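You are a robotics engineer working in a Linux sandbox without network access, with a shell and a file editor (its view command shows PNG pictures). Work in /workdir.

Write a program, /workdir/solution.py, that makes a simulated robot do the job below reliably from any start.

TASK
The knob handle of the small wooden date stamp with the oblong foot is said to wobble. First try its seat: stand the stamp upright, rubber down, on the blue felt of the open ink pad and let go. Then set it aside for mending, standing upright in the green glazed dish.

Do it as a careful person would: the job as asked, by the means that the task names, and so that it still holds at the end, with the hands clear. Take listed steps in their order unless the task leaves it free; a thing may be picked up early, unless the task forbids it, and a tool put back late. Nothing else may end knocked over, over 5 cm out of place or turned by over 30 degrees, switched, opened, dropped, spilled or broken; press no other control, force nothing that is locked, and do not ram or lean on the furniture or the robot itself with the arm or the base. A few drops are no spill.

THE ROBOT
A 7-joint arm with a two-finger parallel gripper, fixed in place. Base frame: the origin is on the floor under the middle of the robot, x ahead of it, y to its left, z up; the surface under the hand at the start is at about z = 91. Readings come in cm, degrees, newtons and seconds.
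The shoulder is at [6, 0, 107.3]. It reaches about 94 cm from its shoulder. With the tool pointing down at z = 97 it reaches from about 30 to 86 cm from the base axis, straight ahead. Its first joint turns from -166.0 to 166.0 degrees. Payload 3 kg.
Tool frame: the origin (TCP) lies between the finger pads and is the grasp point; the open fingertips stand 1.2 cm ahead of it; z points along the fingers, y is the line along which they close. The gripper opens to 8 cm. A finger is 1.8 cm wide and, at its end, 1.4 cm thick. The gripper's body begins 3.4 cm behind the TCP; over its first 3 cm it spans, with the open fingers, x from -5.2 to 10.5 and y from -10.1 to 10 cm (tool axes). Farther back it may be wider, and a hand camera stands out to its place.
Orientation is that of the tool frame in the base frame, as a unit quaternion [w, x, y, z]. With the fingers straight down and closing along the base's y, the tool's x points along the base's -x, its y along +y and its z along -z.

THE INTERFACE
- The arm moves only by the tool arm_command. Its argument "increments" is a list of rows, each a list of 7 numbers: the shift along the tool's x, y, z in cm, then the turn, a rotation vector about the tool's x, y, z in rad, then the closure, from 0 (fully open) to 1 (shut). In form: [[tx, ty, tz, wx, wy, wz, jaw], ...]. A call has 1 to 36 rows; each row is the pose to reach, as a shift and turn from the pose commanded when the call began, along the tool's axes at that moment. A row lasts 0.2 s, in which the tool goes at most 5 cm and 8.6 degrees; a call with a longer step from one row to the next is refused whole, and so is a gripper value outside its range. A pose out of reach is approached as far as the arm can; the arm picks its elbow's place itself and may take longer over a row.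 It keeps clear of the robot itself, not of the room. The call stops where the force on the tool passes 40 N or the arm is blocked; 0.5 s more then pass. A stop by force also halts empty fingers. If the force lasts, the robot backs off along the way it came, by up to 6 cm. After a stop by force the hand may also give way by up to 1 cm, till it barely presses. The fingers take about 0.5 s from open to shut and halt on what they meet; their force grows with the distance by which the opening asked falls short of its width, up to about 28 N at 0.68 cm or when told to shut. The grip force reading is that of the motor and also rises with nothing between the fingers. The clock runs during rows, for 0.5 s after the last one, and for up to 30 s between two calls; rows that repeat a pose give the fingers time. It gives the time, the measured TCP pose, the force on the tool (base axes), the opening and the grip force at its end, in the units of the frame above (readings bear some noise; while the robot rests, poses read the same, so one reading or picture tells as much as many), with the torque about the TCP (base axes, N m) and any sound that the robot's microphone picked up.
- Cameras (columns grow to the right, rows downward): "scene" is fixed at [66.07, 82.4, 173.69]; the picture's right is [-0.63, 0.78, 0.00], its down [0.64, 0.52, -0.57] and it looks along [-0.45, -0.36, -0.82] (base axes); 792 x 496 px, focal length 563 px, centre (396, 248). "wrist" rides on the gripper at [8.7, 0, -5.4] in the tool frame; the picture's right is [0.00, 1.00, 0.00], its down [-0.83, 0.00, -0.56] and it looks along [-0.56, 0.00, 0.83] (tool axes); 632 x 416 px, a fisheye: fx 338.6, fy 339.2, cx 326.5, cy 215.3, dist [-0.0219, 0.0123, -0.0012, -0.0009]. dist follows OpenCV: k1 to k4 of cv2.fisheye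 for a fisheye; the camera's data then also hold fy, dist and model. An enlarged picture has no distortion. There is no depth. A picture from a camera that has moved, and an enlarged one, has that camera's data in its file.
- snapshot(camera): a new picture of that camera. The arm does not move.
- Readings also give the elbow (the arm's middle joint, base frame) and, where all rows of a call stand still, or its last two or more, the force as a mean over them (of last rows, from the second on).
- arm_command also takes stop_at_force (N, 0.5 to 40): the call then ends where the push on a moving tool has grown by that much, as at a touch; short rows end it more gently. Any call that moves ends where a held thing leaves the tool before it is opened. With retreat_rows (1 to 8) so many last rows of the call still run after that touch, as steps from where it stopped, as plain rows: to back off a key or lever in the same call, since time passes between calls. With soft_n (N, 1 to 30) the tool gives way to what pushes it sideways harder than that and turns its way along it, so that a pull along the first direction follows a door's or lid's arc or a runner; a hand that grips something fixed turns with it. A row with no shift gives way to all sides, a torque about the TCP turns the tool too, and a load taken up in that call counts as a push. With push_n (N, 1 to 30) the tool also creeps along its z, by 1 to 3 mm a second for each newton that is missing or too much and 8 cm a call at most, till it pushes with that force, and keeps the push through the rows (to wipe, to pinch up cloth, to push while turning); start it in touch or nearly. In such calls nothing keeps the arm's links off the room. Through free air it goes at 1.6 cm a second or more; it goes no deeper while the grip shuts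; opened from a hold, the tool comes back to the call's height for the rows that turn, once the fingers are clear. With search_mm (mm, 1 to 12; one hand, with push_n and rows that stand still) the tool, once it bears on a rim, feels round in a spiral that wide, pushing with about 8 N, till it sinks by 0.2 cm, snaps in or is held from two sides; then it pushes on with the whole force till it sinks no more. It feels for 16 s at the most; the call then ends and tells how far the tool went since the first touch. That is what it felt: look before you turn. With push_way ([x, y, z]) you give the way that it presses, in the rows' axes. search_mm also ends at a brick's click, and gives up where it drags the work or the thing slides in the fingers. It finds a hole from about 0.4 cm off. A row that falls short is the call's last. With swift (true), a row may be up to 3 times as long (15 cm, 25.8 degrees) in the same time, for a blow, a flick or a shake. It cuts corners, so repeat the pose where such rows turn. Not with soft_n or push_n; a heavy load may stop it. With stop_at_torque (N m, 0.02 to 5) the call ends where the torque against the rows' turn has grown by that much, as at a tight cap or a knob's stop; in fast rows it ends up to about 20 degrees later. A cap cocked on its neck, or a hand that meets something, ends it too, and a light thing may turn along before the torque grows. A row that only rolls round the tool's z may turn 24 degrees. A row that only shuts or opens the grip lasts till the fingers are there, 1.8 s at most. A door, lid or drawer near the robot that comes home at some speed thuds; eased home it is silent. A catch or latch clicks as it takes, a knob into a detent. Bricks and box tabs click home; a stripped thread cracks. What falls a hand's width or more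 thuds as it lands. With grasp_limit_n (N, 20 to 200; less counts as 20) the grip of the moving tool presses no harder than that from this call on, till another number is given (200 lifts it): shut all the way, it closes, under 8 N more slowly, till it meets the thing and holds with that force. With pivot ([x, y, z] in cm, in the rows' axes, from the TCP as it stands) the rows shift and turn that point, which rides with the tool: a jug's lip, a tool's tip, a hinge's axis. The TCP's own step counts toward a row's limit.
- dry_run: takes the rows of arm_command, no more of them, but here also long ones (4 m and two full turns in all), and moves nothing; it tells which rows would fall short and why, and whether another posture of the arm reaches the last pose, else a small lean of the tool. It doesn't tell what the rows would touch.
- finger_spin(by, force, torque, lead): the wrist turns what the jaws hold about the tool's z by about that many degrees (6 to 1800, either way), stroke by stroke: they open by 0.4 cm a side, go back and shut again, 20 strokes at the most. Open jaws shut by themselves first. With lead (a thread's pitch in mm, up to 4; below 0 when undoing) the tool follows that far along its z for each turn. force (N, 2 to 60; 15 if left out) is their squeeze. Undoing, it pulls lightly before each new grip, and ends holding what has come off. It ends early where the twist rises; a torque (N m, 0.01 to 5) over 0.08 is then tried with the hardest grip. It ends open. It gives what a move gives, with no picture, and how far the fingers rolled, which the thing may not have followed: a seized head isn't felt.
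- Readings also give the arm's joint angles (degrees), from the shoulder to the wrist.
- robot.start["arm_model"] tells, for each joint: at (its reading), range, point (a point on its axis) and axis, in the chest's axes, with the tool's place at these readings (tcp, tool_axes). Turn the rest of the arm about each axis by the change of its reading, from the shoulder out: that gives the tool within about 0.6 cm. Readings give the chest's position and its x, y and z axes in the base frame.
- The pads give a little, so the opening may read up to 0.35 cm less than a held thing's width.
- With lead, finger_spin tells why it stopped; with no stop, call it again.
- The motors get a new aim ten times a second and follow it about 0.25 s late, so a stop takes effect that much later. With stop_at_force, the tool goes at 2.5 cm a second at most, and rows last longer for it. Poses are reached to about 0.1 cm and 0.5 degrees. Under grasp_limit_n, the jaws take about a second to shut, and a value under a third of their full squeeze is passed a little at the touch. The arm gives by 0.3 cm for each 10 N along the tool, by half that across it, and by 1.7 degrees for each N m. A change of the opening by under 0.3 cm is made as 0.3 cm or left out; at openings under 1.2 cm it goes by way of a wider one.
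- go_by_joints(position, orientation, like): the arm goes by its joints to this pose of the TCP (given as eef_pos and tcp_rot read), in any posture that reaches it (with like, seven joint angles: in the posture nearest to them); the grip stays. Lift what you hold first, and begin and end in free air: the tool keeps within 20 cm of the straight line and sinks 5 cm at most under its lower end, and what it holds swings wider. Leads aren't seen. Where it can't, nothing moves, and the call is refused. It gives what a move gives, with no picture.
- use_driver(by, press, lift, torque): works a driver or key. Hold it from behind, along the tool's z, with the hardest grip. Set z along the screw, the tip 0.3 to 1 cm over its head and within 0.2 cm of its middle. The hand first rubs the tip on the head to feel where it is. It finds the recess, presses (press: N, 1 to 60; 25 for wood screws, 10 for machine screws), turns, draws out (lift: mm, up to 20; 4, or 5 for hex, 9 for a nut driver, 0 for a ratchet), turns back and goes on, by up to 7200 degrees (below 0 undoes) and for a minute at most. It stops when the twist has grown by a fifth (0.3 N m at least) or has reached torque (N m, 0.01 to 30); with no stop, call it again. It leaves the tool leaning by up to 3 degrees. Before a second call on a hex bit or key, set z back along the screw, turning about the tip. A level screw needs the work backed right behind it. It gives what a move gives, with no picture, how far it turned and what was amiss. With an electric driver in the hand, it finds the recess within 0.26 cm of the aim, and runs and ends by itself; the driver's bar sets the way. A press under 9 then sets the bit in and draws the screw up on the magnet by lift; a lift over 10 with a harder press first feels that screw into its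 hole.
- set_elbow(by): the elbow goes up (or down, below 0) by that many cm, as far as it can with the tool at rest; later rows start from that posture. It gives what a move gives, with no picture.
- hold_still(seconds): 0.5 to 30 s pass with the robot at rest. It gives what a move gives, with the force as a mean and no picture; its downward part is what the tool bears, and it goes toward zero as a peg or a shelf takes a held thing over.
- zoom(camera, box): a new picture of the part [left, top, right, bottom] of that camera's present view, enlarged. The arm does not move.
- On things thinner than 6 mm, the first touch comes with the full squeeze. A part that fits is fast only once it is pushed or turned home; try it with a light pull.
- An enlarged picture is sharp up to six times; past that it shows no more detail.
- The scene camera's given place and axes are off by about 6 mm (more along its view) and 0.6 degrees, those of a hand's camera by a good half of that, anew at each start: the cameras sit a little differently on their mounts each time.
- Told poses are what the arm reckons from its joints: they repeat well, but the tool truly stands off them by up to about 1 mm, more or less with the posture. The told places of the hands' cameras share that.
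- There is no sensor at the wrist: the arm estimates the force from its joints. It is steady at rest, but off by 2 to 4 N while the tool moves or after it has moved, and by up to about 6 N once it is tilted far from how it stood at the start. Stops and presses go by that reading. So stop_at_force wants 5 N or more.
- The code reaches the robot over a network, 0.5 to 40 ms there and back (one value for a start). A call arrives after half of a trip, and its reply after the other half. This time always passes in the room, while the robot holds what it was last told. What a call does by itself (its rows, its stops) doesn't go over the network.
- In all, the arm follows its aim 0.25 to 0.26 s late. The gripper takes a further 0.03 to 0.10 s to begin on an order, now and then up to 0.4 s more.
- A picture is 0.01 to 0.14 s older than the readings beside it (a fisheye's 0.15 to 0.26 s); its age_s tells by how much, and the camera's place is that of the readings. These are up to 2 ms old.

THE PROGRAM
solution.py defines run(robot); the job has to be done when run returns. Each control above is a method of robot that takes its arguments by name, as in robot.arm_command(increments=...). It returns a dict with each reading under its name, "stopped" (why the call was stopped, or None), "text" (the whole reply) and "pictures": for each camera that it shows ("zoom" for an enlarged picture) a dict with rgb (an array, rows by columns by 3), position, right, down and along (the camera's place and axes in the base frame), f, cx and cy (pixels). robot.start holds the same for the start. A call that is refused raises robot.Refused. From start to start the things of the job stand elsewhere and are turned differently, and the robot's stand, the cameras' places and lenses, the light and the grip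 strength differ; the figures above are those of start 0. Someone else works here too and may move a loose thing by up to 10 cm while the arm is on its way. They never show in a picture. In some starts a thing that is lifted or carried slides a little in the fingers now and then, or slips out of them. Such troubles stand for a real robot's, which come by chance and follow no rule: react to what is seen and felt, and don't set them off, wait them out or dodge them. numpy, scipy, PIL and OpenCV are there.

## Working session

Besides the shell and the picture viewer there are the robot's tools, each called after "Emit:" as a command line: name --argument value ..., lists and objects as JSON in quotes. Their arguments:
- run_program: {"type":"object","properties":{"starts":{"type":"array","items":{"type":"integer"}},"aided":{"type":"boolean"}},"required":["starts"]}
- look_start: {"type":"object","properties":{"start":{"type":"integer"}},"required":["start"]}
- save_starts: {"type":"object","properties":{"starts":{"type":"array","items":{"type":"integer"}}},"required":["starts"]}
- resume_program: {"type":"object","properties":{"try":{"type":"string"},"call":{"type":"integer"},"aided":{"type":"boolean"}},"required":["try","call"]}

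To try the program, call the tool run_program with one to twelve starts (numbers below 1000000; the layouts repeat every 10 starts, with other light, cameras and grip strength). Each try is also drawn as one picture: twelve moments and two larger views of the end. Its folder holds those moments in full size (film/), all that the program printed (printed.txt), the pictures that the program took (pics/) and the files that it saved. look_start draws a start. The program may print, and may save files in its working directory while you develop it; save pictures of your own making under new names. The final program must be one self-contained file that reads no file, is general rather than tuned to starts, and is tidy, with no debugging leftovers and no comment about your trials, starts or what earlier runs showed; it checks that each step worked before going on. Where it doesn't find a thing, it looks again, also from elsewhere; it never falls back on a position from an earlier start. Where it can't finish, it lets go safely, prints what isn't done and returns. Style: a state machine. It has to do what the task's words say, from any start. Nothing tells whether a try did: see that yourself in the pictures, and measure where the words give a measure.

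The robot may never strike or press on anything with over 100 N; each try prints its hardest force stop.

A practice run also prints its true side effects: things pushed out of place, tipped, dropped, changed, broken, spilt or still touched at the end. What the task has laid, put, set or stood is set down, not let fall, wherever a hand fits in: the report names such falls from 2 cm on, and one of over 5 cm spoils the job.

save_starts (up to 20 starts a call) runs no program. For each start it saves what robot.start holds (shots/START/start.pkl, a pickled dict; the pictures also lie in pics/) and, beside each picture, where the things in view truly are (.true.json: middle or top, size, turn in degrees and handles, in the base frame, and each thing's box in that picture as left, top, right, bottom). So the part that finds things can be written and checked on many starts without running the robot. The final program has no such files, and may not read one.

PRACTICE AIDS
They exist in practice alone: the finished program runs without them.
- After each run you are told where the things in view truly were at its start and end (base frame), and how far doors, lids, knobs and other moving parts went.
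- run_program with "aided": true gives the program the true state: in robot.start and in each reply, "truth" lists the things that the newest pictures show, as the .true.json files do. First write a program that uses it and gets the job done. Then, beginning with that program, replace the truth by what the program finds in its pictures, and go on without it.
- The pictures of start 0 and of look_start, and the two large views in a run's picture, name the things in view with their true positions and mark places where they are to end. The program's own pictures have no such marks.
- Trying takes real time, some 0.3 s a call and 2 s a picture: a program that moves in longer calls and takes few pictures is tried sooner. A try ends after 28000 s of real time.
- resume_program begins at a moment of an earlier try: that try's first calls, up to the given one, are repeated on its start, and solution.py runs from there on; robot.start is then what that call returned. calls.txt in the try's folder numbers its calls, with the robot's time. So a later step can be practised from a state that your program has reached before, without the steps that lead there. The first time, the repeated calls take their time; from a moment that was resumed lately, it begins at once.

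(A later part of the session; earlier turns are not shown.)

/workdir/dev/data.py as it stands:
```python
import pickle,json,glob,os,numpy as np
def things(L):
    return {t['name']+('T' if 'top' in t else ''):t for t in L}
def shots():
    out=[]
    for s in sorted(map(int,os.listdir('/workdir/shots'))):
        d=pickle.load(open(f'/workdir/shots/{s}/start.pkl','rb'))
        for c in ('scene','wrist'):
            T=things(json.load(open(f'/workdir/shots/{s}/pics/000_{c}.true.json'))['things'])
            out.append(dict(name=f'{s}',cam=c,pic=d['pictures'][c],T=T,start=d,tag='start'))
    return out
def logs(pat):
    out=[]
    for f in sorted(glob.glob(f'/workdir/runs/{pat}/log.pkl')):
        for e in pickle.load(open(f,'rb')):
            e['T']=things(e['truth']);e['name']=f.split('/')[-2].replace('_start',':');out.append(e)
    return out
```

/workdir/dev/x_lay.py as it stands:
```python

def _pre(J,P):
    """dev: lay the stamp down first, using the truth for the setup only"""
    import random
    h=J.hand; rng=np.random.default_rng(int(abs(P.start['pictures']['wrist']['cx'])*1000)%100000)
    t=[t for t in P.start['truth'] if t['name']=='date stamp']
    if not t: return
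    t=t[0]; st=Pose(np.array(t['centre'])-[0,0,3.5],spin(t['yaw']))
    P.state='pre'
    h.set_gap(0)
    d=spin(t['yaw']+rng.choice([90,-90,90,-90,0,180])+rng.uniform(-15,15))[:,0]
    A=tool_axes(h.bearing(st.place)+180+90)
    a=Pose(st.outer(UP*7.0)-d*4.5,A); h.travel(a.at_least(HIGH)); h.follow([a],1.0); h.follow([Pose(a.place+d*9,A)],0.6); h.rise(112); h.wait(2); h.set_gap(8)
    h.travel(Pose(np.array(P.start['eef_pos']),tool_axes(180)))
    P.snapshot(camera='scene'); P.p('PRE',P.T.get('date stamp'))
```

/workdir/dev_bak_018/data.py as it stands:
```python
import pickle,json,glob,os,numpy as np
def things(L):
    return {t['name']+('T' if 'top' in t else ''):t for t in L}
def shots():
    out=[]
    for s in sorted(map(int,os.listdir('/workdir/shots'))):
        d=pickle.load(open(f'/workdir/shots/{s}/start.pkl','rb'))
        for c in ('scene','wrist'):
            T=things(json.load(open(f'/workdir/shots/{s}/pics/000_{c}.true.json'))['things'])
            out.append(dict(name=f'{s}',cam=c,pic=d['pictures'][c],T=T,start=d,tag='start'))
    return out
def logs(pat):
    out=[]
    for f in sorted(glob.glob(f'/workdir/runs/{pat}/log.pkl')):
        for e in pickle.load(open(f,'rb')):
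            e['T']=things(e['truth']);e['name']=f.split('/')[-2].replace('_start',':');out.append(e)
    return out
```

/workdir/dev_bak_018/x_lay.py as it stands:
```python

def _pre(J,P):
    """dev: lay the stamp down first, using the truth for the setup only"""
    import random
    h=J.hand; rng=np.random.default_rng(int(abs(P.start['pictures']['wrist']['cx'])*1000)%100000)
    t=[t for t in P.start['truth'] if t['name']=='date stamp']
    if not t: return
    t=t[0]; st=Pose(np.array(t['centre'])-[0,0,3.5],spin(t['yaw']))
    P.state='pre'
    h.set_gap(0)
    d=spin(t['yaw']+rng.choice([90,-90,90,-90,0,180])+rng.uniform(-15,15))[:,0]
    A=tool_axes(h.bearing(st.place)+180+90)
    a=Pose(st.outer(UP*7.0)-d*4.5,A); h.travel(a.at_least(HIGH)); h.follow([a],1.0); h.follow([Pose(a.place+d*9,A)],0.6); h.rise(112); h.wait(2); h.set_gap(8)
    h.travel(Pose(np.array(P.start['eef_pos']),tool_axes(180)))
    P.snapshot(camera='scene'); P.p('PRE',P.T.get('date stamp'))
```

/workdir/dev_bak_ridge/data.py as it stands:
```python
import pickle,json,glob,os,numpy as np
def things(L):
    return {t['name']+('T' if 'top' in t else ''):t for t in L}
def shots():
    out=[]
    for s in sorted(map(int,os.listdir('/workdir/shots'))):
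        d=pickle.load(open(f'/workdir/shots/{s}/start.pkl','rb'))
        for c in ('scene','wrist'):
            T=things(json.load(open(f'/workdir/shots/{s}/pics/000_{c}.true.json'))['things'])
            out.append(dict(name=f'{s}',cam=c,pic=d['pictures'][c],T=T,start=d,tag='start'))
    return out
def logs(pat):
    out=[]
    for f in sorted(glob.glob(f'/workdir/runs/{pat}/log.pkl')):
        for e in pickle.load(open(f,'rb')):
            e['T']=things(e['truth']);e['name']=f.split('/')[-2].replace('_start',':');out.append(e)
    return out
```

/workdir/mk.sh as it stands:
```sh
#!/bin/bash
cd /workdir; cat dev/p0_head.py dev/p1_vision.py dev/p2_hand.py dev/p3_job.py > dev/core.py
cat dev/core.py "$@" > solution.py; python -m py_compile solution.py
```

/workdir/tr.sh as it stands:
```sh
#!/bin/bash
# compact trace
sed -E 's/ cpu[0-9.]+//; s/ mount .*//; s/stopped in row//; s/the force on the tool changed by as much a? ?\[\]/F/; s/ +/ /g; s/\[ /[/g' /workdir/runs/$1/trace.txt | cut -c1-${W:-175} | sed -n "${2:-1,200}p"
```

```bash
cd /workdir && W=200 ./tr.sh 030_start49 1,140 | grep -v "^ fit"
```

```text
survey->INSPECT c10 t88 pic3 None felt0.1 dish0.6 gap7.97 z115.3 lean30 q[81 24 4 84 -10 43 -164]
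inspect->PICK c23 t108 pic7 None err[0.14 -0.06 -0.05] dyaw-2 tilt114/113 true[27.7, 60.7, 93.2] gap7.97 z109.4 lean0 q[72 15 1 95 0 70 103]
pick->CARRY c33 t132 pic10 counter err[0.01 -0.06 0.02] dyaw1 tilt114/113 true[27.9, 60.7, 101.6] gap2.94 z105.0 lean-26 q[67 10 3 117 16 28 -31]
carry->CARRY c37 t140 pic11 counter err[-0.1 0. 0.2] dyaw-0 tilt27/30 true[42.5, 55.6, 105.8] gap2.94 z105.0 lean60 q[64 6 -4 125 -104 27 -58]
carry->CARRY c39 t142 pic12 counter err[0.13 0.01 0.33] dyaw-1 tilt29/32 true[42.4, 55.6, 97.0] gap2.94 z96.4 lean60 q[67 15 -6 124 -116 30 -42]
carry->SET_DOWN c40 t142 pic13 counter err[0.18 0. 0.11] dyaw-1 tilt32/32 true[42.4, 55.6, 97.0] gap2.94 z96.4 lean60 q[67 15 -6 124 -116 30 -42]
 stop: 9: F [39.32, 54.01, 94.81] [0.9, 0.5, 1.0] gap 2.94
set_down->INSPECT c46 t150 pic13 counter err[2.21 1.12 1.08] dyaw-1 tilt32/0 true[40.4, 54.6, 94.5] gap5.83 z95.2 lean60 q[67 16 -6 123 -118 30 -40]
inspect->PICK c55 t161 pic15 counter err[0.14 -0.02 0.11] dyaw0 tilt0/0 true[40.4, 54.6, 94.5] gap7.99 z112.9 lean-0 q[54 11 0 96 0 73 -66]
pick->CARRY c64 t174 pic18 felt err[0.06 0.05 0.07] dyaw0 tilt0/1 true[40.5, 54.5, 102.4] felt0.2 gap2.13 z102.8 lean20 q[56 12 4 114 -21 40 -126]
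 stop: 11: the held thing left the tool; the command [] [24.61, 73.15, 102.86] [2.2, 1.0, -2.1] gap 0.0
carry->CARRY c68 t177 pic20 felt err[15.84 -6.22 2.01] dyaw85 tilt0/90 true[24.7, 60.8, 92.6] felt0.2 gap0.0 z102.9 lean20 q[64 30 15 89 -19 44 -153]
carry->SLIPPED c68 t177 pic20 felt err[15.84 -6.22 2.01] dyaw85 tilt0/90 true[24.7, 60.8, 92.6] felt0.2 gap0.0 z102.9 lean20 q[64 30 15 89 -19 44 -153]
slipped->INSPECT c69 t180 pic20 felt err[-0.05 12.53 10.01] dyaw-56 tilt0/91 true[24.7, 60.7, 92.5] felt0.2 gap0.0 z102.9 lean20 q[64 30 15 89 -19 44 -153]
inspect->PICK c86 t203 pic24 felt err[0.04 -0.07 -0.01] dyaw-0 tilt89/91 true[24.7, 60.7, 92.5] felt0.2 gap7.94 z109.5 lean-0 q[75 10 -2 102 0 68 28]
 stop: 5: the held thing left the tool; the commande [] [24.67, 60.58, 101.29] [0.4, 2.0, -1.5] gap 0.0
pick->CARRY c96 t218 pic27 counter err[2.84 3.23 -0.01] dyaw6 tilt89/92 true[21.9, 57.4, 92.5] gap0.0 z101.3 lean-24 q[78 11 -3 119 -26 34 60]
carry->SLIPPED c96 t218 pic27 counter err[2.84 3.23 -0.01] dyaw6 tilt89/92 true[21.9, 57.4, 92.5] gap0.0 z101.3 lean-24 q[78 11 -3 119 -26 34 60]
slipped->INSPECT c97 t221 pic27 counter err[2.84 3.27 8.52] dyaw5 tilt89/91 true[21.9, 57.4, 92.5] gap0.0 z101.3 lean-24 q[78 11 -3 119 -26 34 60]
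inspect->PICK c109 t236 pic30 counter err[0.04 -0.1 -0.13] dyaw-0 tilt90/91 true[21.9, 57.4, 92.5] gap7.99 z109.5 lean0 q[66 12 6 100 -1 68 -137]
pick->CARRY c119 t258 pic33 counter err[-0.08 -0.06 -0.09] dyaw0 tilt89/91 true[21.9, 57.3, 104.8] gap1.97 z105.0 lean-24 q[78 2 0 124 -27 41 66]
 stop: 4: the held thing left the tool; the commande [] [22.05, 58.04, 105.05] [1.5, 0.3, -0.4] gap 0.0
carry->CARRY c122 t259 pic34 counter err[10.34 6.5 -0.63] dyaw-2 tilt90/107 true[11.6, 50.8, 93.0] gap0.0 z105.0 lean-18 q[76 4 0 121 -16 42 47]
carry->SLIPPED c122 t259 pic34 counter err[10.34 6.5 -0.63] dyaw-2 tilt90/107 true[11.6, 50.8, 93.0] gap0.0 z105.0 lean-18 q[76 4 0 121 -16 42 47]
slipped->INSPECT c123 t261 pic34 counter err[10.28 7.11 12.31] dyaw10 tilt82/91 true[11.9, 51.0, 92.5] gap0.0 z105.0 lean-18 q[76 4 0 121 -16 42 47]
inspect->SURVEY c128 t265 pic35 counter err[10.28 7.11 12.31] dyaw10 tilt82/91 true[11.9, 51.0, 92.5] gap7.99 z107.7 lean0 q[74 6 1 110 0 64 30]
survey->INSPECT c129 t265 pic36 counter err[10.28 7.11 12.31] dyaw10 tilt82/91 true[11.9, 51.0, 92.5] felt0.2 dish0.4 gap7.99 z107.7 lean0 q[74 6 1 110 0 64 30]
inspect->PICK c139 t279 pic39 counter err[0.27 0.13 -0.16] dyaw1 tilt91/91 true[11.9, 51.0, 92.5] gap7.99 z109.4 lean-0 q[84 -3 -1 118 0 64 -157]
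 stop: 5: the held thing left the tool; the commande [] [12.11, 51.19, 102.02] [1.2, -1.3, -0.8] gap 0.0
pick->CARRY c149 t299 pic42 counter err[-2.23 -1.57 -0.46] dyaw34 tilt91/89 true[14.4, 52.7, 92.8] gap0.0 z102.0 lean-15 q[78 3 1 121 12 66 -139]
carry->SLIPPED c149 t299 pic42 counter err[-2.23 -1.57 -0.46] dyaw34 tilt91/89 true[14.4, 52.7, 92.8] gap0.0 z102.0 lean-15 q[78 3 1 121 12 66 -139]
slipped->INSPECT c150 t302 pic42 counter err[-2.33 -1.18 8.81] dyaw35 tilt91/91 true[14.5, 52.3, 92.5] gap0.0 z102.0 lean-15 q[78 3 1 121 12 67 -139]
inspect->PICK c162 t316 pic45 counter err[0.3 0.03 -0.1 ] dyaw1 tilt91/91 true[14.5, 52.3, 92.5] gap7.99 z109.4 lean0 q[76 -6 7 122 1 64 68]
pick->INSPECT c170 t333 pic48 counter err[0.3 0.03 -0.1 ] dyaw1 tilt91/91 true[14.5, 52.3, 92.5] gap5.51 z92.6 lean-24 q[70 12 5 126 29 52 -124]
inspect->PICK c182 t348 pic51 counter err[0.33 0.02 -0.15] dyaw1 tilt91/91 true[14.5, 52.3, 92.5] gap7.99 z109.4 lean-0 q[76 -5 8 121 1 64 84]
 stop: 4: the held thing left the tool; the commande [] [15.35, 52.28, 99.41] [2.7, 0.5, -0.5] gap 0.0
pick->CARRY c192 t364 pic54 counter err[-0.57 0.22 -0.15] dyaw6 tilt91/91 true[15.4, 52.1, 92.5] gap0.0 z99.4 lean43 q[67 11 0 118 41 74 49]
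carry->SLIPPED c192 t364 pic54 counter err[-0.57 0.22 -0.15] dyaw6 tilt91/91 true[15.4, 52.1, 92.5] gap0.0 z99.4 lean43 q[67 11 0 118 41 74 49]
slipped->INSPECT c193 t367 pic54 counter err[-0.54 0.17 6.6 ] dyaw6 tilt91/91 true[15.4, 52.1, 92.5] gap0.0 z99.4 lean43 q[67 11 0 118 41 74 49]
inspect->PICK c205 t382 pic57 counter err[0.39 0. -0.12] dyaw0 tilt90/91 true[15.4, 52.1, 92.5] gap7.94 z109.5 lean0 q[77 -3 0 119 0 64 -103]
 stop: 5: the held thing left the tool; the commande [] [15.87, 52.02, 102.42] [1.0, -0.9, -0.4] gap 0.0
pick->CARRY c215 t401 pic60 counter err[-4.51 -1.1 -0.12] dyaw-41 tilt90/90 true[20.3, 53.2, 92.5] gap0.0 z102.4 lean-15 q[74 1 2 124 17 58 -108]
carry->SLIPPED c215 t401 pic60 counter err[-4.51 -1.1 -0.12] dyaw-41 tilt90/90 true[20.3, 53.2, 92.5] gap0.0 z102.4 lean-15 q[74 1 2 124 17 58 -108]
slipped->INSPECT c216 t403 pic60 counter err[-4.48 -1.2 9.22] dyaw-41 tilt90/91 true[20.4, 53.2, 92.5] gap0.0 z102.4 lean-15 q[74 1 2 124 17 58 -108]
inspect->PICK c228 t420 pic63 counter err[0.26 0.09 -0.13] dyaw-0 tilt91/91 true[20.4, 53.2, 92.5] gap7.97 z109.4 lean-0 q[73 -6 3 122 0 64 31]
pick->CARRY c238 t437 pic66 counter err[0.26 0.03 -0.14] dyaw2 tilt91/91 true[20.3, 53.2, 104.8] gap2.59 z105.0 lean43 q[63 26 4 86 21 105 31]
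carry->CARRY c241 t440 pic67 counter err[0.18 -0.11 0.16] dyaw1 tilt12/14 true[25.1, 68.6, 104.3] gap2.54 z105.1 lean-35 q[86 19 -9 104 -36 35 70]
carry->CARRY c243 t442 pic68 counter err[0.35 0.1 0.27] dyaw0 tilt9/14 true[24.8, 68.0, 96.4] gap2.54 z97.2 lean-35 q[86 25 -11 108 -43 28 78]
carry->SET_DOWN c244 t442 pic69 counter err[0.34 0.1 0.28] dyaw1 tilt9/14 true[24.8, 68.0, 96.4] gap2.54 z97.2 lean-35 q[86 25 -11 108 -43 28 78]
 stop: 11: F [24.88, 67.78, 95.65] [-0.3, 0.4, 0.2] gap 2.51
 stop: 6: F [24.85, 67.75, 95.51] [1.4, 0.1, -0.6] gap 1.67
set_down->INSPECT c251 t453 pic69 counter err[-0.2 -0.26 0.48] dyaw27 tilt9/0 true[25.3, 68.4, 94.5] gap5.48 z95.9 lean-35 q[87 26 -12 108 -44 26 80]
inspect->PICK c260 t463 pic71 counter err[0.14 -0.04 0.15] dyaw0 tilt0/0 true[25.3, 68.4, 94.5] gap7.97 z112.9 lean-0 q[71 23 0 78 0 79 -49]
pick->CARRY c269 t477 pic74 felt err[-0.09 -0.06 0.11] dyaw-1 tilt0/2 true[25.5, 68.4, 99.4] felt0.2 gap2.13 z99.8 lean20 q[73 24 2 104 -4 33 -173]
carry->CARRY c272 t480 pic75 felt err[-0.01 -0.09 0.05] dyaw-1 tilt0/2 true[16.3, 82.9, 99.4] felt0.3 gap2.11 z99.7 lean20 q[84 50 0 60 -8 51 -158]
carry->CARRY c274 t481 pic76 felt err[-0.07 -0.18 0.09] dyaw-0 tilt4/2 true[16.5, 83.3, 97.9] felt0.3 gap2.11 z98.3 lean20 q[84 52 0 59 -8 51 -158]
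carry->SET_DOWN c275 t481 pic77 felt err[-0.06 -0.2 0.05] dyaw0 tilt5/2 true[16.5, 83.3, 97.9] felt0.3 gap2.11 z98.3 lean20 q[84 52 0 59 -8 51 -158]
 stop: 12: F [16.44, 83.28, 96.3] [2.7, 1.1, 0.5] gap 2.11
set_down->INSPECT c281 t489 pic77 felt err[0.11 -0.16 0.06] dyaw1 tilt5/0 true[16.3, 83.4, 95.9] felt0.3 gap7.97 z96.7 lean20 q[85 53 -2 59 -6 49 -159]
inspect->PICK c291 t499 pic79 felt err[0.18 -0.01 0.01] dyaw3 tilt0/0 true[16.3, 83.4, 95.9] felt0.3 gap7.97 z110.2 lean-20 q[70 40 4 60 16 72 -66]
pick->CARRY c301 t514 pic82 dish err[-0.11 -0.09 0.06] dyaw1 tilt0/4 true[16.6, 83.5, 102.5] dish0.4 gap2.16 z103.0 lean20 q[81 50 4 56 -5 55 -175]
 stop: 9: the held thing left the tool; the commande [] [31.92, 66.77, 102.98] [1.7, -0.9, -1.7] gap 0.0
carry->CARRY c305 t517 pic84 dish err[-22.82 16.89 3.11] dyaw-4 tilt0/87 true[39.3, 66.5, 92.8] dish0.4 gap0.0 z103.0 lean20 q[75 22 -7 101 -1 37 -170]
carry->SLIPPED c305 t517 pic84 dish err[-22.82 16.89 3.11] dyaw-4 tilt0/87 true[39.3, 66.5, 92.8] dish0.4 gap0.0 z103.0 lean20 q[75 22 -7 101 -1 37 -170]
slipped->INSPECT c306 t519 pic84 dish err[-7.41 0.36 10.09] dyaw-24 tilt1/91 true[39.4, 66.5, 92.5] dish0.4 gap0.0 z103.0 lean20 q[75 22 -7 100 -1 38 -170]
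inspect->SURVEY c325 t538 pic88 dish err[-7.41 0.36 10.09] dyaw-24 tilt1/91 true[39.4, 66.5, 92.5] dish0.4 gap7.97 z110.1 lean-20 q[77 28 0 81 0 51 2]
survey->INSPECT c326 t538 pic89 dish err[-7.41 0.36 10.09] dyaw-24 tilt1/91 true[39.4, 66.5, 92.5] felt0.3 dish0.4 gap7.97 z110.1 lean-20 q[77 28 0 81 0 51 2]
inspect->PICK c339 t556 pic92 dish err[0.28 0.03 -0.09] dyaw0 tilt91/91 true[39.4, 66.5, 92.5] dish0.4 gap7.97 z109.4 lean0 q[65 38 1 59 0 82 96]
pick->CARRY c350 t584 pic95 counter err[0.37 0.02 -0.05] dyaw0 tilt91/91 true[39.3, 66.5, 104.8] gap2.0 z105.0 lean-15 q[58 55 4 36 8 98 -128]
carry->CARRY c353 t588 pic96 counter err[0.06 -0.09 0.25] dyaw2 tilt11/13 true[26.1, 67.0, 104.7] gap2.0 z105.0 lean63 q[103 36 -21 84 -52 78 -65]
carry->CARRY c355 t590 pic97 counter err[0.14 -0.05 0.18] dyaw2 tilt12/13 true[26.0, 67.0, 96.6] gap2.0 z96.8 lean63 q[102 42 -19 85 -52 74 -59]
carry->SET_DOWN c356 t590 pic98 counter err[0.15 -0.05 0.18] dyaw2 tilt12/13 true[26.0, 67.0, 96.6] gap2.0 z96.8 lean63 q[102 42 -19 85 -52 74 -59]
 stop: 16: F [25.88, 66.92, 94.44] [0.5, 2.7, -0.2] gap 1.57
set_down->INSPECT c362 t599 pic98 counter err[0.96 -0.25 -0.12] dyaw1 tilt12/0 true[25.2, 67.1, 94.5] gap5.48 z94.8 lean63 q[101 44 -19 86 -52 73 -58]
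inspect->PICK c371 t610 pic100 counter err[0.22 -0.08 0.15] dyaw-0 tilt0/0 true[25.2, 67.1, 94.5] gap7.97 z112.8 lean0 q[75 17 -1 88 0 76 -1]
pick->CARRY c380 t621 pic103 dish err[-0.02 0.06 -0.28] dyaw1 tilt0/1 true[25.5, 66.9, 102.8] dish0.4 gap1.81 z102.8 lean0 q[73 29 1 84 -1 67 4]
carry->CARRY c384 t626 pic105 dish err[0.09 0.07 -0.08] dyaw0 tilt8/1 true[55.3, 41.1, 102.6] dish0.4 gap1.81 z102.7 lean0 q[50 19 -11 100 4 62 -3]
carry->CARRY c386 t627 pic106 dish err[0.18 0.11 -0.07] dyaw0 tilt9/2 true[55.1, 41.0, 97.2] dish0.4 gap1.81 z97.3 lean-0 q[52 22 -13 104 5 54 -3]
carry->SET_DOWN c387 t627 pic107 dish err[0.16 0.12 -0.07] dyaw-1 tilt9/2 true[55.1, 41.0, 97.2] dish0.4 gap1.81 z97.3 lean-0 q[52 22 -13 104 5 54 -3]
 stop: 13: F [55.05, 40.96, 95.32] [1.1, -2.0, -0.2] gap 1.81
set_down->INSPECT c393 t636 pic107 dish err[0.15 0.2 -0.06] dyaw-1 tilt9/0 true[55.1, 40.9, 95.2] dish0.4 gap7.99 z95.7 lean0 q[51 23 -12 105 6 53 -4]
inspect->DONE c401 t645 pic109 dish err[0.17 0.05 -0.03] dyaw-1 tilt0/0 true[55.1, 40.9, 95.2] dish0.4 gap7.99 z112.9 lean0 q[38 18 -3 87 1 76 -100]
```

```bash
cd /workdir && cat dev/show.py; python dev/show.py 030_start49 26,32,41,53,59,65 3 520
```

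```text
import sys; sys.path.insert(0,'dev')
from data import *; from mont import *
L=logs(sys.argv[1]); idx=[int(i) for i in sys.argv[2].split(',')]
mont([lab(L[i]['pic']['rgb'],f"{i} {L[i]['tag']}") for i in idx],int(sys.argv[3]) if len(sys.argv)>3 else 3,w=int(sys.argv[4]) if len(sys.argv)>4 else 632)
```

View /workdir/dev/a.png

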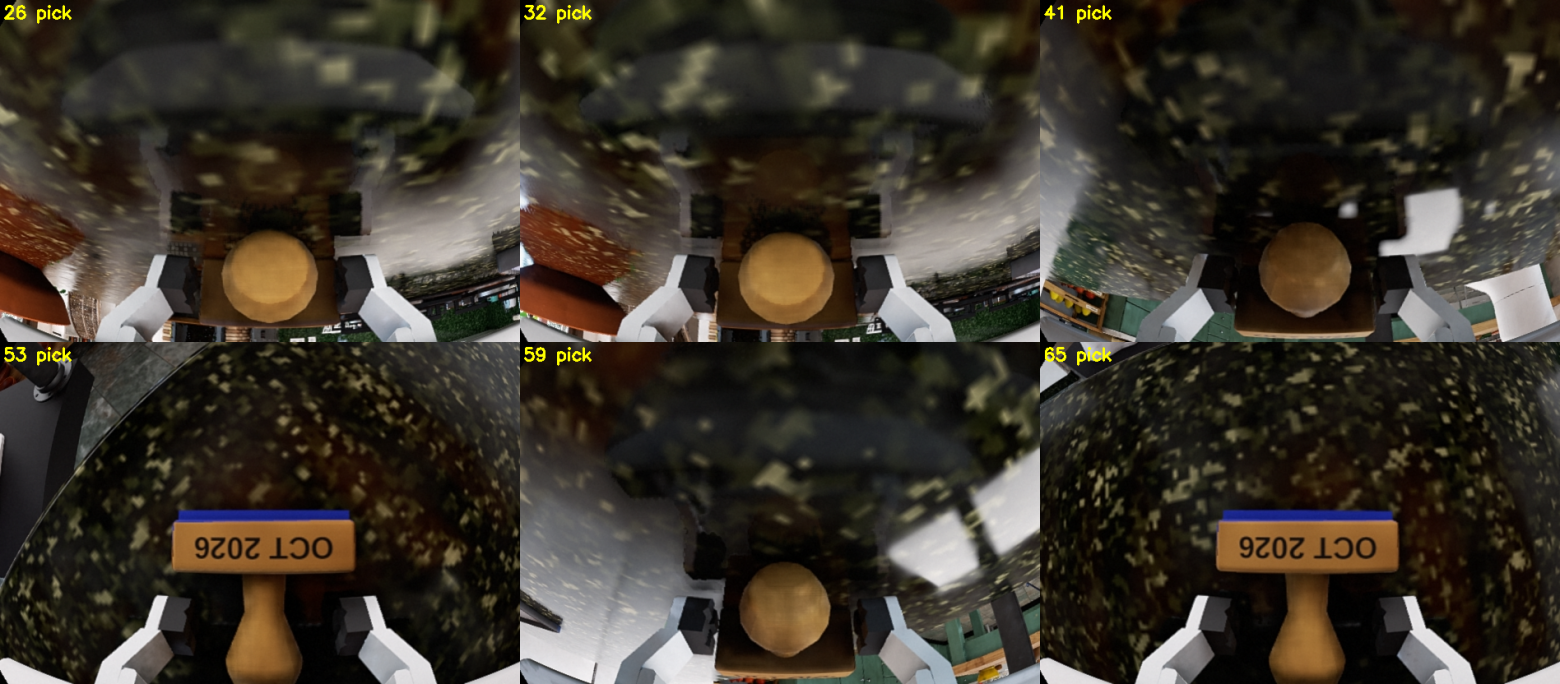

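```bash
cd /workdir && ./mk.sh dev/dbg.py dev/x_lay.py
```

```text
(no output)
```

Emit:
run_program --starts '[70,71,72,73,74,75,76,77,78,79,80,81]' --aided true

```text
start 70: the program ran to its end; ended at 254 s after 176 calls; force stops 0; side effects: none; picture: runs/031_start70/film.png
truly, at the start (base frame, cm): date stamp middle [33.7, 47.2, 94.5], turned -117.0 degrees; ink pad top [2.0, 72.4, 92.4], turned -171.0 degrees; quince bowl top [57.4, 41.7, 91.7], turned -31.0 degrees; green glazed dish middle [57.4, 41.7, 94.1], turned -31.0 degrees; wick reel middle [25.0, 66.7, 92.5], turned 0.0 degrees
truly, at the end (base frame, cm): date stamp middle [57.1, 41.4, 95.2], turned -39.0 degrees; ink pad top [2.0, 72.4, 92.4], turned -171.0 degrees; quince bowl top [57.4, 41.7, 91.7], turned -32.0 degrees; green glazed dish middle [57.4, 41.7, 94.1], turned -32.0 degrees
Done: the stamp stood free on the felt and now stands in the dish.

start 71: the program ran to its end; ended at 279 s after 172 calls; force stops 0; side effects: none; picture: runs/031_start71/film.png
truly, at the start (base frame, cm): date stamp middle [34.2, 32.8, 94.5], turned 141.0 degrees; ink pad top [0.2, 69.4, 92.4], turned 3.0 degrees; quince bowl top [56.2, 35.7, 91.7], turned 66.0 degrees; ink pad middle [0.0, 73.0, 91.8], turned 3.0 degrees
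truly, at the end (base frame, cm): date stamp middle [55.6, 35.6, 95.2], turned 123.0 degrees; ink pad top [0.1, 69.4, 92.4], turned 2.0 degrees; quince bowl top [56.2, 35.7, 91.7], turned 66.0 degrees; green glazed dish middle [56.2, 35.7, 94.1], turned 66.0 degrees; wick reel middle [49.0, 64.1, 92.5], turned -45.0 degrees
Done: the stamp stood free on the felt and now stands in the dish.

start 72: the program ran to its end; ended at 187 s after 132 calls; force stops 0; side effects: none; picture: runs/031_start72/film.png
truly, at the start (base frame, cm): date stamp middle [34.6, 40.9, 94.5], turned 69.0 degrees; ink pad top [49.6, 75.9, 92.4], turned 65.0 degrees; quince bowl top [73.8, 53.2, 91.7], turned 155.0 degrees; wick reel middle [57.8, 62.4, 92.5], turned -45.0 degrees
truly, at the end (base frame, cm): date stamp middle [73.2, 54.0, 95.2], turned -122.0 degrees; ink pad top [49.5, 75.9, 92.4], turned 64.0 degrees; quince bowl top [73.8, 53.2, 91.7], turned 155.0 degrees; green glazed dish middle [73.8, 53.2, 94.1], turned 155.0 degrees; wick reel middle [57.8, 62.4, 92.5], turned -45.0 degrees; ink pad middle [46.3, 77.4, 91.8], turned 64.0 degrees
Done: the stamp stood free on the felt and now stands in the dish.

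start 73: the program ran to its end; ended at 373 s after 211 calls; force stops 0; side effects: none; picture: runs/031_start73/film.png
truly, at the start (base frame, cm): date stamp middle [37.7, 29.5, 94.5], turned 120.0 degrees; ink pad top [16.0, 54.1, 92.4], turned -101.0 degrees; quince bowl top [67.5, 38.5, 91.7], turned 108.0 degrees; green glazed dish middle [67.5, 38.5, 94.1], turned 108.0 degrees
truly, at the end (base frame, cm): date stamp middle [68.0, 37.8, 95.2], turned 29.0 degrees; ink pad top [15.9, 54.2, 92.4], turned -101.0 degrees; quince bowl top [67.5, 38.5, 91.7], turned 108.0 degrees; green glazed dish middle [67.5, 38.5, 94.1], turned 108.0 degrees; wick reel middle [51.9, 66.0, 92.5], turned -45.0 degrees
Done: the stamp stood free on the felt and now stands in the dish.

start 74: the program ran to its end; ended at 206 s after 147 calls; force stops 0; side effects: none; picture: runs/031_start74/film.png
truly, at the start (base frame, cm): date stamp middle [45.8, 42.0, 94.5], turned 96.0 degrees; ink pad top [34.1, 69.8, 92.4], turned -125.0 degrees; quince bowl top [58.0, 20.0, 91.7], turned 150.0 degrees
truly, at the end (base frame, cm): date stamp middle [58.0, 19.6, 95.2], turned 9.0 degrees; ink pad top [34.1, 69.7, 92.4], turned -125.0 degrees; quince bowl top [58.0, 20.0, 91.7], turned 150.0 degrees; green glazed dish middle [58.0, 20.0, 94.1], turned 150.0 degrees
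The stamp slipped out of the fingers; looking for it.
Done: the stamp stood free on the felt and now stands in the dish.

start 75: the program ran to its end; ended at 195 s after 139 calls; force stops 0; side effects: none; picture: runs/031_start75/film.png
truly, at the start (base frame, cm): date stamp middle [51.6, 8.7, 94.5], turned 116.0 degrees; ink pad top [46.0, 48.8, 92.4], turned 1.0 degrees; quince bowl top [66.2, -13.0, 91.7], turned 122.0 degrees; ink pad middle [45.9, 52.4, 91.8], turned 1.0 degrees; wick reel middle [62.4, 15.0, 92.5], turned -90.0 degrees
truly, at the end (base frame, cm): date stamp middle [65.9, -13.2, 95.2], turned 122.0 degrees; ink pad top [45.9, 48.8, 92.4], turned 1.0 degrees; quince bowl top [66.2, -13.0, 91.7], turned 122.0 degrees; green glazed dish middle [66.2, -13.0, 94.1], turned 122.0 degrees; wick reel middle [62.4, 15.0, 92.5], turned -90.0 degrees
Done: the stamp stood free on the felt and now stands in the dish.

start 76: the program ran to its end; ended at 167 s after 125 calls; force stops 0; side effects: none; picture: runs/031_start76/film.png
truly, at the start (base frame, cm): date stamp middle [40.6, 43.6, 94.5], turned -157.0 degrees; ink pad top [21.9, 74.6, 92.4], turned -15.0 degrees; quince bowl top [70.8, 42.0, 91.7], turned -82.0 degrees; ink pad middle [22.8, 78.1, 91.8], turned -15.0 degrees
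truly, at the end (base frame, cm): date stamp middle [70.9, 42.1, 95.2], turned 134.0 degrees; ink pad top [21.9, 74.6, 92.4], turned -15.0 degrees; quince bowl top [70.8, 42.0, 91.7], turned -82.0 degrees; green glazed dish middle [70.8, 42.0, 94.1], turned -82.0 degrees; wick reel middle [52.4, 53.6, 92.5], turned -45.0 degrees; platter drawer middle [79.1, 39.4, 77.6], slid to 0.0 (shut 0.0, open 47.0)
truly, parts that move: platter drawer slides from 0 (shut) to 470 (open) mm: 0 at the start, 0 to 0 on the way, 0 at the end
Done: the stamp stood free on the felt and now stands in the dish.

start 77: the program ran to its end; ended at 188 s after 127 calls; force stops 0; side effects: none; picture: runs/031_start77/film.png
truly, at the start (base frame, cm): date stamp middle [47.9, 40.1, 94.5], turned 152.0 degrees; ink pad top [49.3, 77.2, 92.4], turned 46.0 degrees; quince bowl top [69.9, 53.4, 91.7], turned 4.0 degrees
truly, at the end (base frame, cm): date stamp middle [70.0, 53.2, 95.2], turned -168.0 degrees; ink pad top [49.3, 77.2, 92.4], turned 46.0 degrees; quince bowl top [69.9, 53.4, 91.7], turned 4.0 degrees; green glazed dish middle [69.9, 53.4, 94.1], turned 4.0 degrees; wick reel middle [59.5, 73.7, 92.5], turned -45.0 degrees; ink pad middle [46.7, 79.7, 91.8], turned 46.0 degrees
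Done: the stamp stood free on the felt and now stands in the dish.

start 78: the program ran to its end; ended at 181 s after 126 calls; force stops 0; side effects: none; picture: runs/031_start78/film.png
truly, at the start (base frame, cm): date stamp middle [15.1, 63.6, 94.5], turned -29.0 degrees; ink pad top [12.5, 89.4, 92.4], turned 173.0 degrees; quince bowl top [38.5, 46.5, 91.7], turned 66.0 degrees; green glazed dish middle [38.5, 46.5, 94.1], turned 66.0 degrees
truly, at the end (base frame, cm): date stamp middle [38.5, 46.5, 95.2], turned -40.0 degrees; ink pad top [12.5, 89.4, 92.4], turned 173.0 degrees; quince bowl top [38.5, 46.5, 91.7], turned 66.0 degrees; green glazed dish middle [38.5, 46.5, 94.1], turned 66.0 degrees; wick reel middle [33.9, 79.3, 92.5], turned -45.0 degrees
Done: the stamp stood free on the felt and now stands in the dish.

start 79: the program ran to its end; ended at 173 s after 127 calls; force stops 0; side effects: none; picture: runs/031_start79/film.png
truly, at the start (base frame, cm): date stamp middle [18.7, 39.1, 94.5], turned -153.0 degrees; ink pad top [16.1, 82.9, 92.4], turned 91.0 degrees; quince bowl top [55.6, 40.9, 91.7], turned -25.0 degrees; green glazed dish middle [55.6, 40.9, 94.1], turned -25.0 degrees; wick reel middle [32.0, 60.2, 92.5], turned -45.0 degrees
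truly, at the end (base frame, cm): date stamp middle [55.4, 41.0, 95.2], turned -138.0 degrees; ink pad top [16.1, 83.0, 92.4], turned 91.0 degrees; quince bowl top [55.6, 40.9, 91.7], turned -25.0 degrees; green glazed dish middle [55.6, 40.9, 94.1], turned -25.0 degrees; wick reel middle [32.0, 60.2, 92.5], turned -45.0 degrees
Done: the stamp stood free on the felt and now stands in the dish.

start 80: the program ran to its end; ended at 385 s after 243 calls; force stops 0; side effects: none; picture: runs/031_start80/film.png
truly, at the start (base frame, cm): date stamp middle [33.7, 47.2, 94.5], turned -117.0 degrees; ink pad top [2.0, 72.4, 92.4], turned -171.0 degrees; quince bowl top [57.4, 41.7, 91.7], turned -31.0 degrees; wick reel middle [25.0, 66.7, 92.5], turned 0.0 degrees; ink pad middle [2.6, 68.8, 91.8], turned -171.0 degrees
truly, at the end (base frame, cm): date stamp middle [57.2, 41.3, 95.2], turned -42.0 degrees; ink pad top [2.0, 72.4, 92.4], turned -171.0 degrees; quince bowl top [57.4, 41.7, 91.7], turned -32.0 degrees; green glazed dish middle [57.4, 41.7, 94.1], turned -32.0 degrees
The stamp slipped out of the fingers; looking for it.
The stamp slipped out of the fingers; looking for it.
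Done: the stamp stood free on the felt and now stands in the dish.

start 81: the program ran to its end; ended at 231 s after 154 calls; force stops 0; side effects: none; picture: runs/031_start81/film.png
truly, at the start (base frame, cm): date stamp middle [34.2, 32.8, 94.5], turned 140.0 degrees; ink pad top [0.2, 69.4, 92.4], turned 3.0 degrees; quince bowl top [56.2, 35.7, 91.7], turned 66.0 degrees; green glazed dish middle [56.2, 35.7, 94.1], turned 66.0 degrees
truly, at the end (base frame, cm): date stamp middle [55.7, 35.6, 95.2], turned 123.0 degrees; ink pad top [0.2, 69.4, 92.4], turned 3.0 degrees; quince bowl top [56.2, 35.7, 91.7], turned 66.0 degrees; green glazed dish middle [56.2, 35.7, 94.1], turned 66.0 degrees; wick reel middle [49.1, 64.1, 92.5], turned -45.0 degrees
Done: the stamp stood free on the felt and now stands in the dish.
```

```bash
cd /workdir && for s in 70 71 73 74 80 81; do echo == $s; W=150 ./tr.sh 031_start$s 1,200 | grep -E "^(pick|slipped|pull|set_down|inspect->SURVEY| stop: [0-9]+: the held)" | sed -E 's/ q\[.*//; s/ pic[0-9]+//' ; done
```

```text
== 70
pick->CARRY c38 t78 counter err[-0.2 0.07 -0.14] dyaw0 tilt88/88 true[39.0, 44.3, 105.2] gap1.48 z105.1 lean0
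set_down->INSPECT c50 t92 counter err[-0.21 -0.04 -0.34] dyaw2 tilt95/91 true[33.7, 51.3, 92.5] gap5.47 z92.7 lean3
pick->INSPECT c70 t121 counter err[-0.07 -0.11 -0.12] dyaw-1 tilt89/91 true[33.7, 51.3, 92.5] gap5.47 z92.5 lean-24
pick->CARRY c92 t153 counter err[-0.07 -0.08 0.02] dyaw3 tilt89/91 true[33.7, 51.3, 104.7] gap2.17 z105.0 lean38
set_down->INSPECT c105 t172 counter err[-1.09 0.25 0.12] dyaw1 tilt13/0 true[30.4, 51.8, 94.5] gap5.51 z95.1 lean-38
pick->CARRY c123 t194 felt err[-0.05 -0.2 0.17] dyaw-2 tilt0/0 true[30.5, 51.8, 99.4] felt0.2 gap2.17 z99.9 lean-0
set_down->INSPECT c136 t208 felt err[-0.14 -0.15 -0.04] dyaw1 tilt5/0 true[2.3, 72.5, 95.9] felt0.2 gap7.98 z96.8 lean-1
pick->CARRY c154 t228 dish err[-0.05 -0.15 -0.09] dyaw-2 tilt0/1 true[2.2, 72.5, 102.6] dish0.1 gap1.98 z102.9 lean-0
set_down->INSPECT c168 t245 dish err[0.09 0.09 0.04] dyaw-0 tilt2/0 true[57.1, 41.4, 95.2] dish0.3 gap8.02 z95.9 lean0
== 71
pick->INSPECT c34 t81 counter err[-0.1 -0.06 -0.11] dyaw-0 tilt92/94 true[30.4, 28.4, 92.4] gap5.48 z92.6 lean-15
pick->CARRY c56 t128 counter err[-0.03 -0. -0.1 ] dyaw2 tilt93/94 true[30.2, 28.3, 104.9] gap2.4 z105.0 lean15
set_down->INSPECT c68 t144 counter err[-0.04 -0.07 -0.09] dyaw1 tilt90/91 true[33.3, 48.9, 92.5] gap5.51 z93.0 lean17
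pick->CARRY c90 t180 counter err[-0.01 -0.03 -0.04] dyaw-0 tilt88/91 true[33.3, 48.9, 104.7] gap1.97 z104.9 lean-24
set_down->INSPECT c102 t195 counter err[0.89 -0.69 0.13] dyaw0 tilt14/0 true[27.4, 52.3, 94.5] gap5.51 z95.2 lean50
pick->CARRY c120 t218 felt err[-0.11 -0.11 0.17] dyaw0 tilt0/0 true[27.4, 52.3, 99.3] felt0.2 gap2.16 z99.8 lean-0
set_down->INSPECT c133 t232 felt err[-0.15 0.05 -0.13] dyaw1 tilt10/0 true[0.8, 69.5, 95.9] felt0.2 gap7.99 z96.8 lean0
pick->CARRY c150 t252 dish err[-0.02 0.05 -0.01] dyaw-1 tilt0/1 true[0.6, 69.4, 102.5] dish0.4 gap1.94 z102.8 lean0
set_down->INSPECT c164 t269 dish err[0.16 0.1 -0.12] dyaw1 tilt1/0 true[55.6, 35.6, 95.2] dish0.4 gap7.99 z95.8 lean0
== 73
pick->INSPECT c34 t74 counter err[0.13 0.06 -0.12] dyaw0 tilt92/92 true[32.5, 26.5, 92.4] gap5.49 z95.1 lean-15
pick->INSPECT c53 t129 counter err[0.12 0.06 -0.05] dyaw1 tilt92/93 true[32.4, 26.5, 92.4] gap5.49 z95.1 lean-15
pick->INSPECT c73 t176 counter err[0.04 0.1 -0.16] dyaw0 tilt93/93 true[32.4, 26.5, 92.4] gap5.49 z92.6 lean-24
pick->CARRY c95 t225 counter err[0.06 0.05 -0.19] dyaw-0 tilt92/93 true[32.3, 26.6, 105.0] gap2.24 z105.0 lean15
set_down->INSPECT c107 t242 counter err[0.14 0.12 -0.39] dyaw1 tilt89/91 true[40.9, 46.0, 92.5] gap5.56 z92.9 lean17
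pick->CARRY c129 t276 counter err[0.04 -0.01 -0.1 ] dyaw0 tilt90/91 true[41.0, 46.0, 104.7] gap2.27 z105.0 lean38
set_down->INSPECT c141 t291 counter err[-1.1 0.65 0.17] dyaw-2 tilt11/0 true[42.8, 44.9, 94.5] gap5.46 z95.6 lean-39
pick->CARRY c159 t313 felt err[0.04 0.02 0.1 ] dyaw-1 tilt0/0 true[42.8, 44.8, 99.4] felt0.6 gap2.1 z99.9 lean0
set_down->INSPECT c172 t327 felt err[0.11 0.25 -0.42] dyaw3 tilt9/0 true[16.4, 53.1, 95.9] felt0.6 gap8.01 z96.8 lean0
pick->CARRY c189 t347 dish err[0.08 0. -0.18] dyaw-1 tilt0/0 true[16.4, 53.1, 102.7] dish0.7 gap1.93 z102.8 lean0
set_down->INSPECT c202 t364 dish err[-0.02 0.14 -0.36] dyaw1 tilt6/0 true[68.0, 37.8, 95.2] dish0.4 gap8.01 z95.8 lean0
== 74
 stop: 4: the held thing left the tool; the commande [] [39.73, 41.14, 99.02] [1.0, -0.9, -1.6] gap 0.0
pick->CARRY c41 t70 counter err[0.24 -0.08 -0.06] dyaw2 tilt88/91 true[39.6, 41.3, 92.5] gap0.0 z99.0 lean-24
slipped->INSPECT c42 t72 counter err[0.29 -0.15 6.25] dyaw2 tilt88/91 true[39.6, 41.3, 92.5] gap0.0 z99.0 lean-24
pick->CARRY c64 t109 counter err[-0.07 -0.08 -0. ] dyaw-1 tilt88/91 true[39.6, 41.3, 104.8] gap1.94 z105.0 lean-24
set_down->INSPECT c76 t124 counter err[-1.03 -0.03 -0.17] dyaw-0 tilt15/0 true[45.4, 43.1, 94.5] gap5.48 z94.9 lean50
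pick->CARRY c94 t146 felt err[-0.02 0.03 -0.3 ] dyaw-5 tilt0/1 true[45.3, 43.0, 99.9] felt0.2 gap1.81 z99.9 lean-0
set_down->INSPECT c107 t161 felt err[0.09 0.15 -0.13] dyaw-1 tilt1/0 true[33.9, 69.5, 95.9] felt0.2 gap7.99 z96.3 lean0
pick->CARRY c126 t182 dish err[-0.06 -0.07 -0.22] dyaw-2 tilt0/0 true[33.9, 69.5, 102.7] dish0.1 gap1.94 z102.9 lean-0
set_down->INSPECT c139 t198 dish err[-0.06 0.15 -0.01] dyaw1 tilt2/0 true[58.0, 19.6, 95.2] dish0.3 gap7.97 z95.8 lean0
== 80
 stop: 7: the held thing left the tool; the commande [] [38.44, 44.56, 105.01] [0.8, -0.9, -1.0] gap 0.0
pick->CARRY c38 t82 counter err[-4.52 7.21 -0.25] dyaw-49 tilt88/96 true[43.4, 37.2, 92.7] gap0.0 z105.0 lean0
slipped->INSPECT c39 t84 counter err[-3.96 7.71 12.48] dyaw-38 tilt88/91 true[42.7, 36.7, 92.5] gap0.0 z105.0 lean0
pick->INSPECT c62 t124 counter err[-0.06 -0.11 -0.02] dyaw-0 tilt88/91 true[42.7, 36.7, 92.5] gap5.51 z92.7 lean-24
pick->INSPECT c82 t162 counter err[-0.04 -0.13 0.01] dyaw-0 tilt88/91 true[42.7, 36.7, 92.5] gap5.51 z92.7 lean15
 stop: 4: the held thing left the tool; the commande [] [40.21, 36.0, 100.21] [2.9, -1.1, 0.3] gap 0.0
pick->CARRY c103 t200 counter err[0.25 0.15 -0. ] dyaw1 tilt88/91 true[42.4, 36.4, 92.5] gap0.0 z100.2 lean-0
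slipped->INSPECT c104 t202 counter err[0.29 0.16 7.17] dyaw1 tilt88/91 true[42.4, 36.4, 92.5] gap0.0 z100.2 lean-0
pick->CARRY c126 t241 counter err[-0.04 -0. 0.01] dyaw1 tilt88/91 true[42.2, 36.4, 104.7] gap2.2 z105.0 lean15
set_down->INSPECT c138 t255 counter err[-0.22 -0.1 -0.11] dyaw2 tilt91/91 true[33.6, 51.8, 92.5] gap5.47 z93.1 lean12
pick->CARRY c160 t286 counter err[-0.02 -0.1 -0.12] dyaw-0 tilt88/91 true[33.5, 51.9, 104.9] gap2.23 z105.0 lean38
set_down->INSPECT c172 t302 counter err[-1.05 0.4 0.39] dyaw3 tilt11/0 true[32.2, 51.3, 94.5] gap5.47 z95.3 lean-37
pick->CARRY c190 t324 felt err[-0.05 -0.08 0.1 ] dyaw1 tilt0/1 true[32.1, 51.3, 99.4] felt0.2 gap2.12 z99.9 lean-0
set_down->INSPECT c203 t338 felt err[-0.15 0.05 -0.01] dyaw-0 tilt9/0 true[2.5, 72.4, 95.9] felt0.2 gap7.99 z96.7 lean-0
pick->CARRY c221 t358 dish err[-0.06 0.02 0.01] dyaw2 tilt0/1 true[2.4, 72.3, 102.5] dish0.3 gap2.02 z102.8 lean0
set_down->INSPECT c235 t376 dish err[0.05 0.16 -0.04] dyaw1 tilt0/0 true[57.2, 41.3, 95.2] dish0.3 gap7.99 z95.9 lean-0
== 81
pick->CARRY c37 t82 counter err[-0.06 0.11 -0.08] dyaw1 tilt95/96 true[30.4, 27.9, 104.8] gap1.69 z105.0 lean0
set_down->INSPECT c49 t98 counter err[0.06 -0.06 -0.04] dyaw-0 tilt90/91 true[32.3, 49.6, 92.5] gap5.47 z93.1 lean-4
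pick->CARRY c71 t131 counter err[-0.07 0.1 -0.03] dyaw0 tilt87/91 true[32.3, 49.6, 104.8] gap2.37 z105.0 lean38
set_down->INSPECT c84 t147 counter err[-0.58 0.41 0.61] dyaw4 tilt4/0 true[33.9, 48.7, 94.5] gap5.46 z95.7 lean-36
pick->CARRY c102 t168 felt err[0.07 0. 0.06] dyaw1 tilt0/1 true[33.9, 48.8, 99.5] felt0.1 gap2.06 z100.0 lean-0
set_down->INSPECT c115 t184 felt err[-0.08 0.01 -0.29] dyaw1 tilt5/0 true[0.7, 69.4, 95.9] felt0.1 gap8.0 z96.7 lean-0
pick->CARRY c132 t204 dish err[0.04 0.05 -0.04] dyaw-1 tilt0/0 true[0.7, 69.4, 102.5] dish0.3 gap1.96 z102.8 lean0
set_down->INSPECT c146 t222 dish err[0.21 0.15 -0.02] dyaw1 tilt2/0 true[55.7, 35.6, 95.2] dish0.3 gap8.0 z95.9 lean-0
```

```bash
cd /workdir && for p in "70 62,72" "71 27,36" "73 27,36" "73 66,75" "80 55,64" "80 75,84"; do set -- $p; echo == $1; sed -n "$2p" runs/031_start$1/calls.txt | awk '{printf "%s:%s ", $1, $4}'; echo; done; grep -n "pick->INSPECT" runs/031_start{70,71,73,80}/trace.txt | sed -E 's/ err.*//'; cat dev/data.py dev/off.py
```

```text
== 70
62:snapshot 63:snapshot 64:arm_command 65:dry_run 66:arm_command 67:snapshot 68:arm_command 69:arm_command 70:snapshot 71:arm_command 72:arm_command 
== 71
27:snapshot 28:arm_command 29:go_by_joints 30:arm_command 31:snapshot 32:arm_command 33:arm_command 34:snapshot 35:arm_command 36:arm_command 
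== 73
27:snapshot 28:snapshot 29:arm_command 30:go_by_joints 31:arm_command 32:snapshot 33:arm_command 34:arm_command 35:arm_command 36:arm_command 
== 73
66:snapshot 67:arm_command 68:dry_run 69:arm_command 70:snapshot 71:arm_command 72:arm_command 73:snapshot 74:arm_command 75:arm_command 
== 80
55:snapshot 56:arm_command 57:go_by_joints 58:arm_command 59:snapshot 60:arm_command 61:arm_command 62:snapshot 63:arm_command 64:arm_command 
== 80
75:snapshot 76:arm_command 77:go_by_joints 78:arm_command 79:snapshot 80:arm_command 81:arm_command 82:snapshot 83:arm_command 84:arm_command 
runs/031_start70/trace.txt:15:pick->INSPECT c70 t121 cpu3.0 pic19 counter
runs/031_start71/trace.txt:6:pick->INSPECT c34 t81 cpu22.5 pic10 counter
runs/031_start73/trace.txt:7:pick->INSPECT c34 t74 cpu15.9 pic9 counter
runs/031_start73/trace.txt:12:pick->INSPECT c53 t129 cpu26.2 pic14 counter
runs/031_start73/trace.txt:16:pick->INSPECT c73 t176 cpu21.8 pic20 counter
runs/031_start80/trace.txt:13:pick->INSPECT c62 t124 cpu10.1 pic17 counter
runs/031_start80/trace.txt:17:pick->INSPECT c82 t162 cpu10.3 pic23 counter
import pickle,json,glob,os,numpy as np
def things(L):
    return {t['name']+('T' if 'top' in t else ''):t for t in L}
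def shots():
    out=[]
    for s in sorted(map(int,os.listdir('/workdir/shots'))):
        d=pickle.load(open(f'/workdir/shots/{s}/start.pkl','rb'))
        for c in ('scene','wrist'):
            T=things(json.load(open(f'/workdir/shots/{s}/pics/000_{c}.true.json'))['things'])
            out.append(dict(name=f'{s}',cam=c,pic=d['pictures'][c],T=T,start=d,tag='start'))
    return out
def logs(pat):
    out=[]
    for f in sorted(glob.glob(f'/workdir/runs/{pat}/log.pkl')):
        for e in pickle.load(open(f,'rb')):
            e['T']=things(e['truth']);e['name']=f.split('/')[-2].replace('_start',':');out.append(e)
    return out
import sys,time;sys.path.insert(0,'dev')
from core import *
import pickle,types
from data import *
np.set_printoptions(precision=2,suppress=True,linewidth=200)
def job(s):
    d=pickle.load(open(f'/workdir/shots/{s}/start.pkl','rb'))
    J=Job(types.SimpleNamespace(start=d,Refused=Exception));return J
def lay(J,felt,fyaw,dish,home,reel=None,lid=None):
    J.places={'felt':Pose(np.array([*felt,FELT_TOP]),spin(fyaw)),'dish':Pose(np.array([*dish,DISH_FLOOR]),np.eye(3))}
    J.home=np.array([*home,COUNTER]);J.others=[np.array([*reel,93.8])] if reel else []
    if lid: J.lid=spin(fyaw)[:,1]*lid
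def desc(J,h):
    if h is None: return None
    held=h.tool.inverse().then(J.stamp);p,c=J.best_put(held,J.targets(J.stamp),J.hand.roll_at(h.tool),h.gap,0.)
    return f"w{h.width} z{h.tool.place[2]:.1f} lean{yaw_and_tilt(h.tool.axes)[1][:2].round()} roll{J.hand.roll_at(h.tool):.0f} -> {p.place} lean{yaw_and_tilt(p.axes)[1][:2].round()} roll{J.hand.roll_at(p):.0f} tilt{p.then(held).tilt:.0f} c{c:.0f}"
if __name__=='__main__':
    J=job(11);lay(J,(0.2,69.4),2,(56.2,35.7),(34.2,32.8),(49.1,64.1))
    J.stamp=Pose(np.array([7.43,61.39,92.32]),spin(-6)@turn([-89,0,0]));J.goal='counter'
    for lid in (0,1):
        J.lid=spin(2)[:,1]*lid
        H=fallen_holds(J.stamp);T=J.targets(J.stamp);print(len(H),len(T),J.free_spots())
        print([(h.width,round(h.tool.place[2],1),J.visit_strain([h.tool],h.gap)[0].round()) for h in H if h.width>4][:8])
        t=time.time();print(desc(J,J.best_hold()),time.time()-t)
    n=0
    for e in logs('009*'):
        if e['cam']=='wrist' and 'ink padT' in e['T'] and 'ink pad' in e['T']:
            v=View(e['pic']);v.hide(*Pose(*e['pose']).outer(finger_points(e['gap'])));f=find_felt(v)
            if f and e['gap']>5 and apart(f.place,v.camera.place)<1.2*(v.camera.place[2]-92.4):
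                l=find_lid(v,f);print('-' if l is None else '+' if l@(np.array(e['T']['ink pad']['centre'])-e['T']['ink padT']['top'])>0 else 'X',end='')
```

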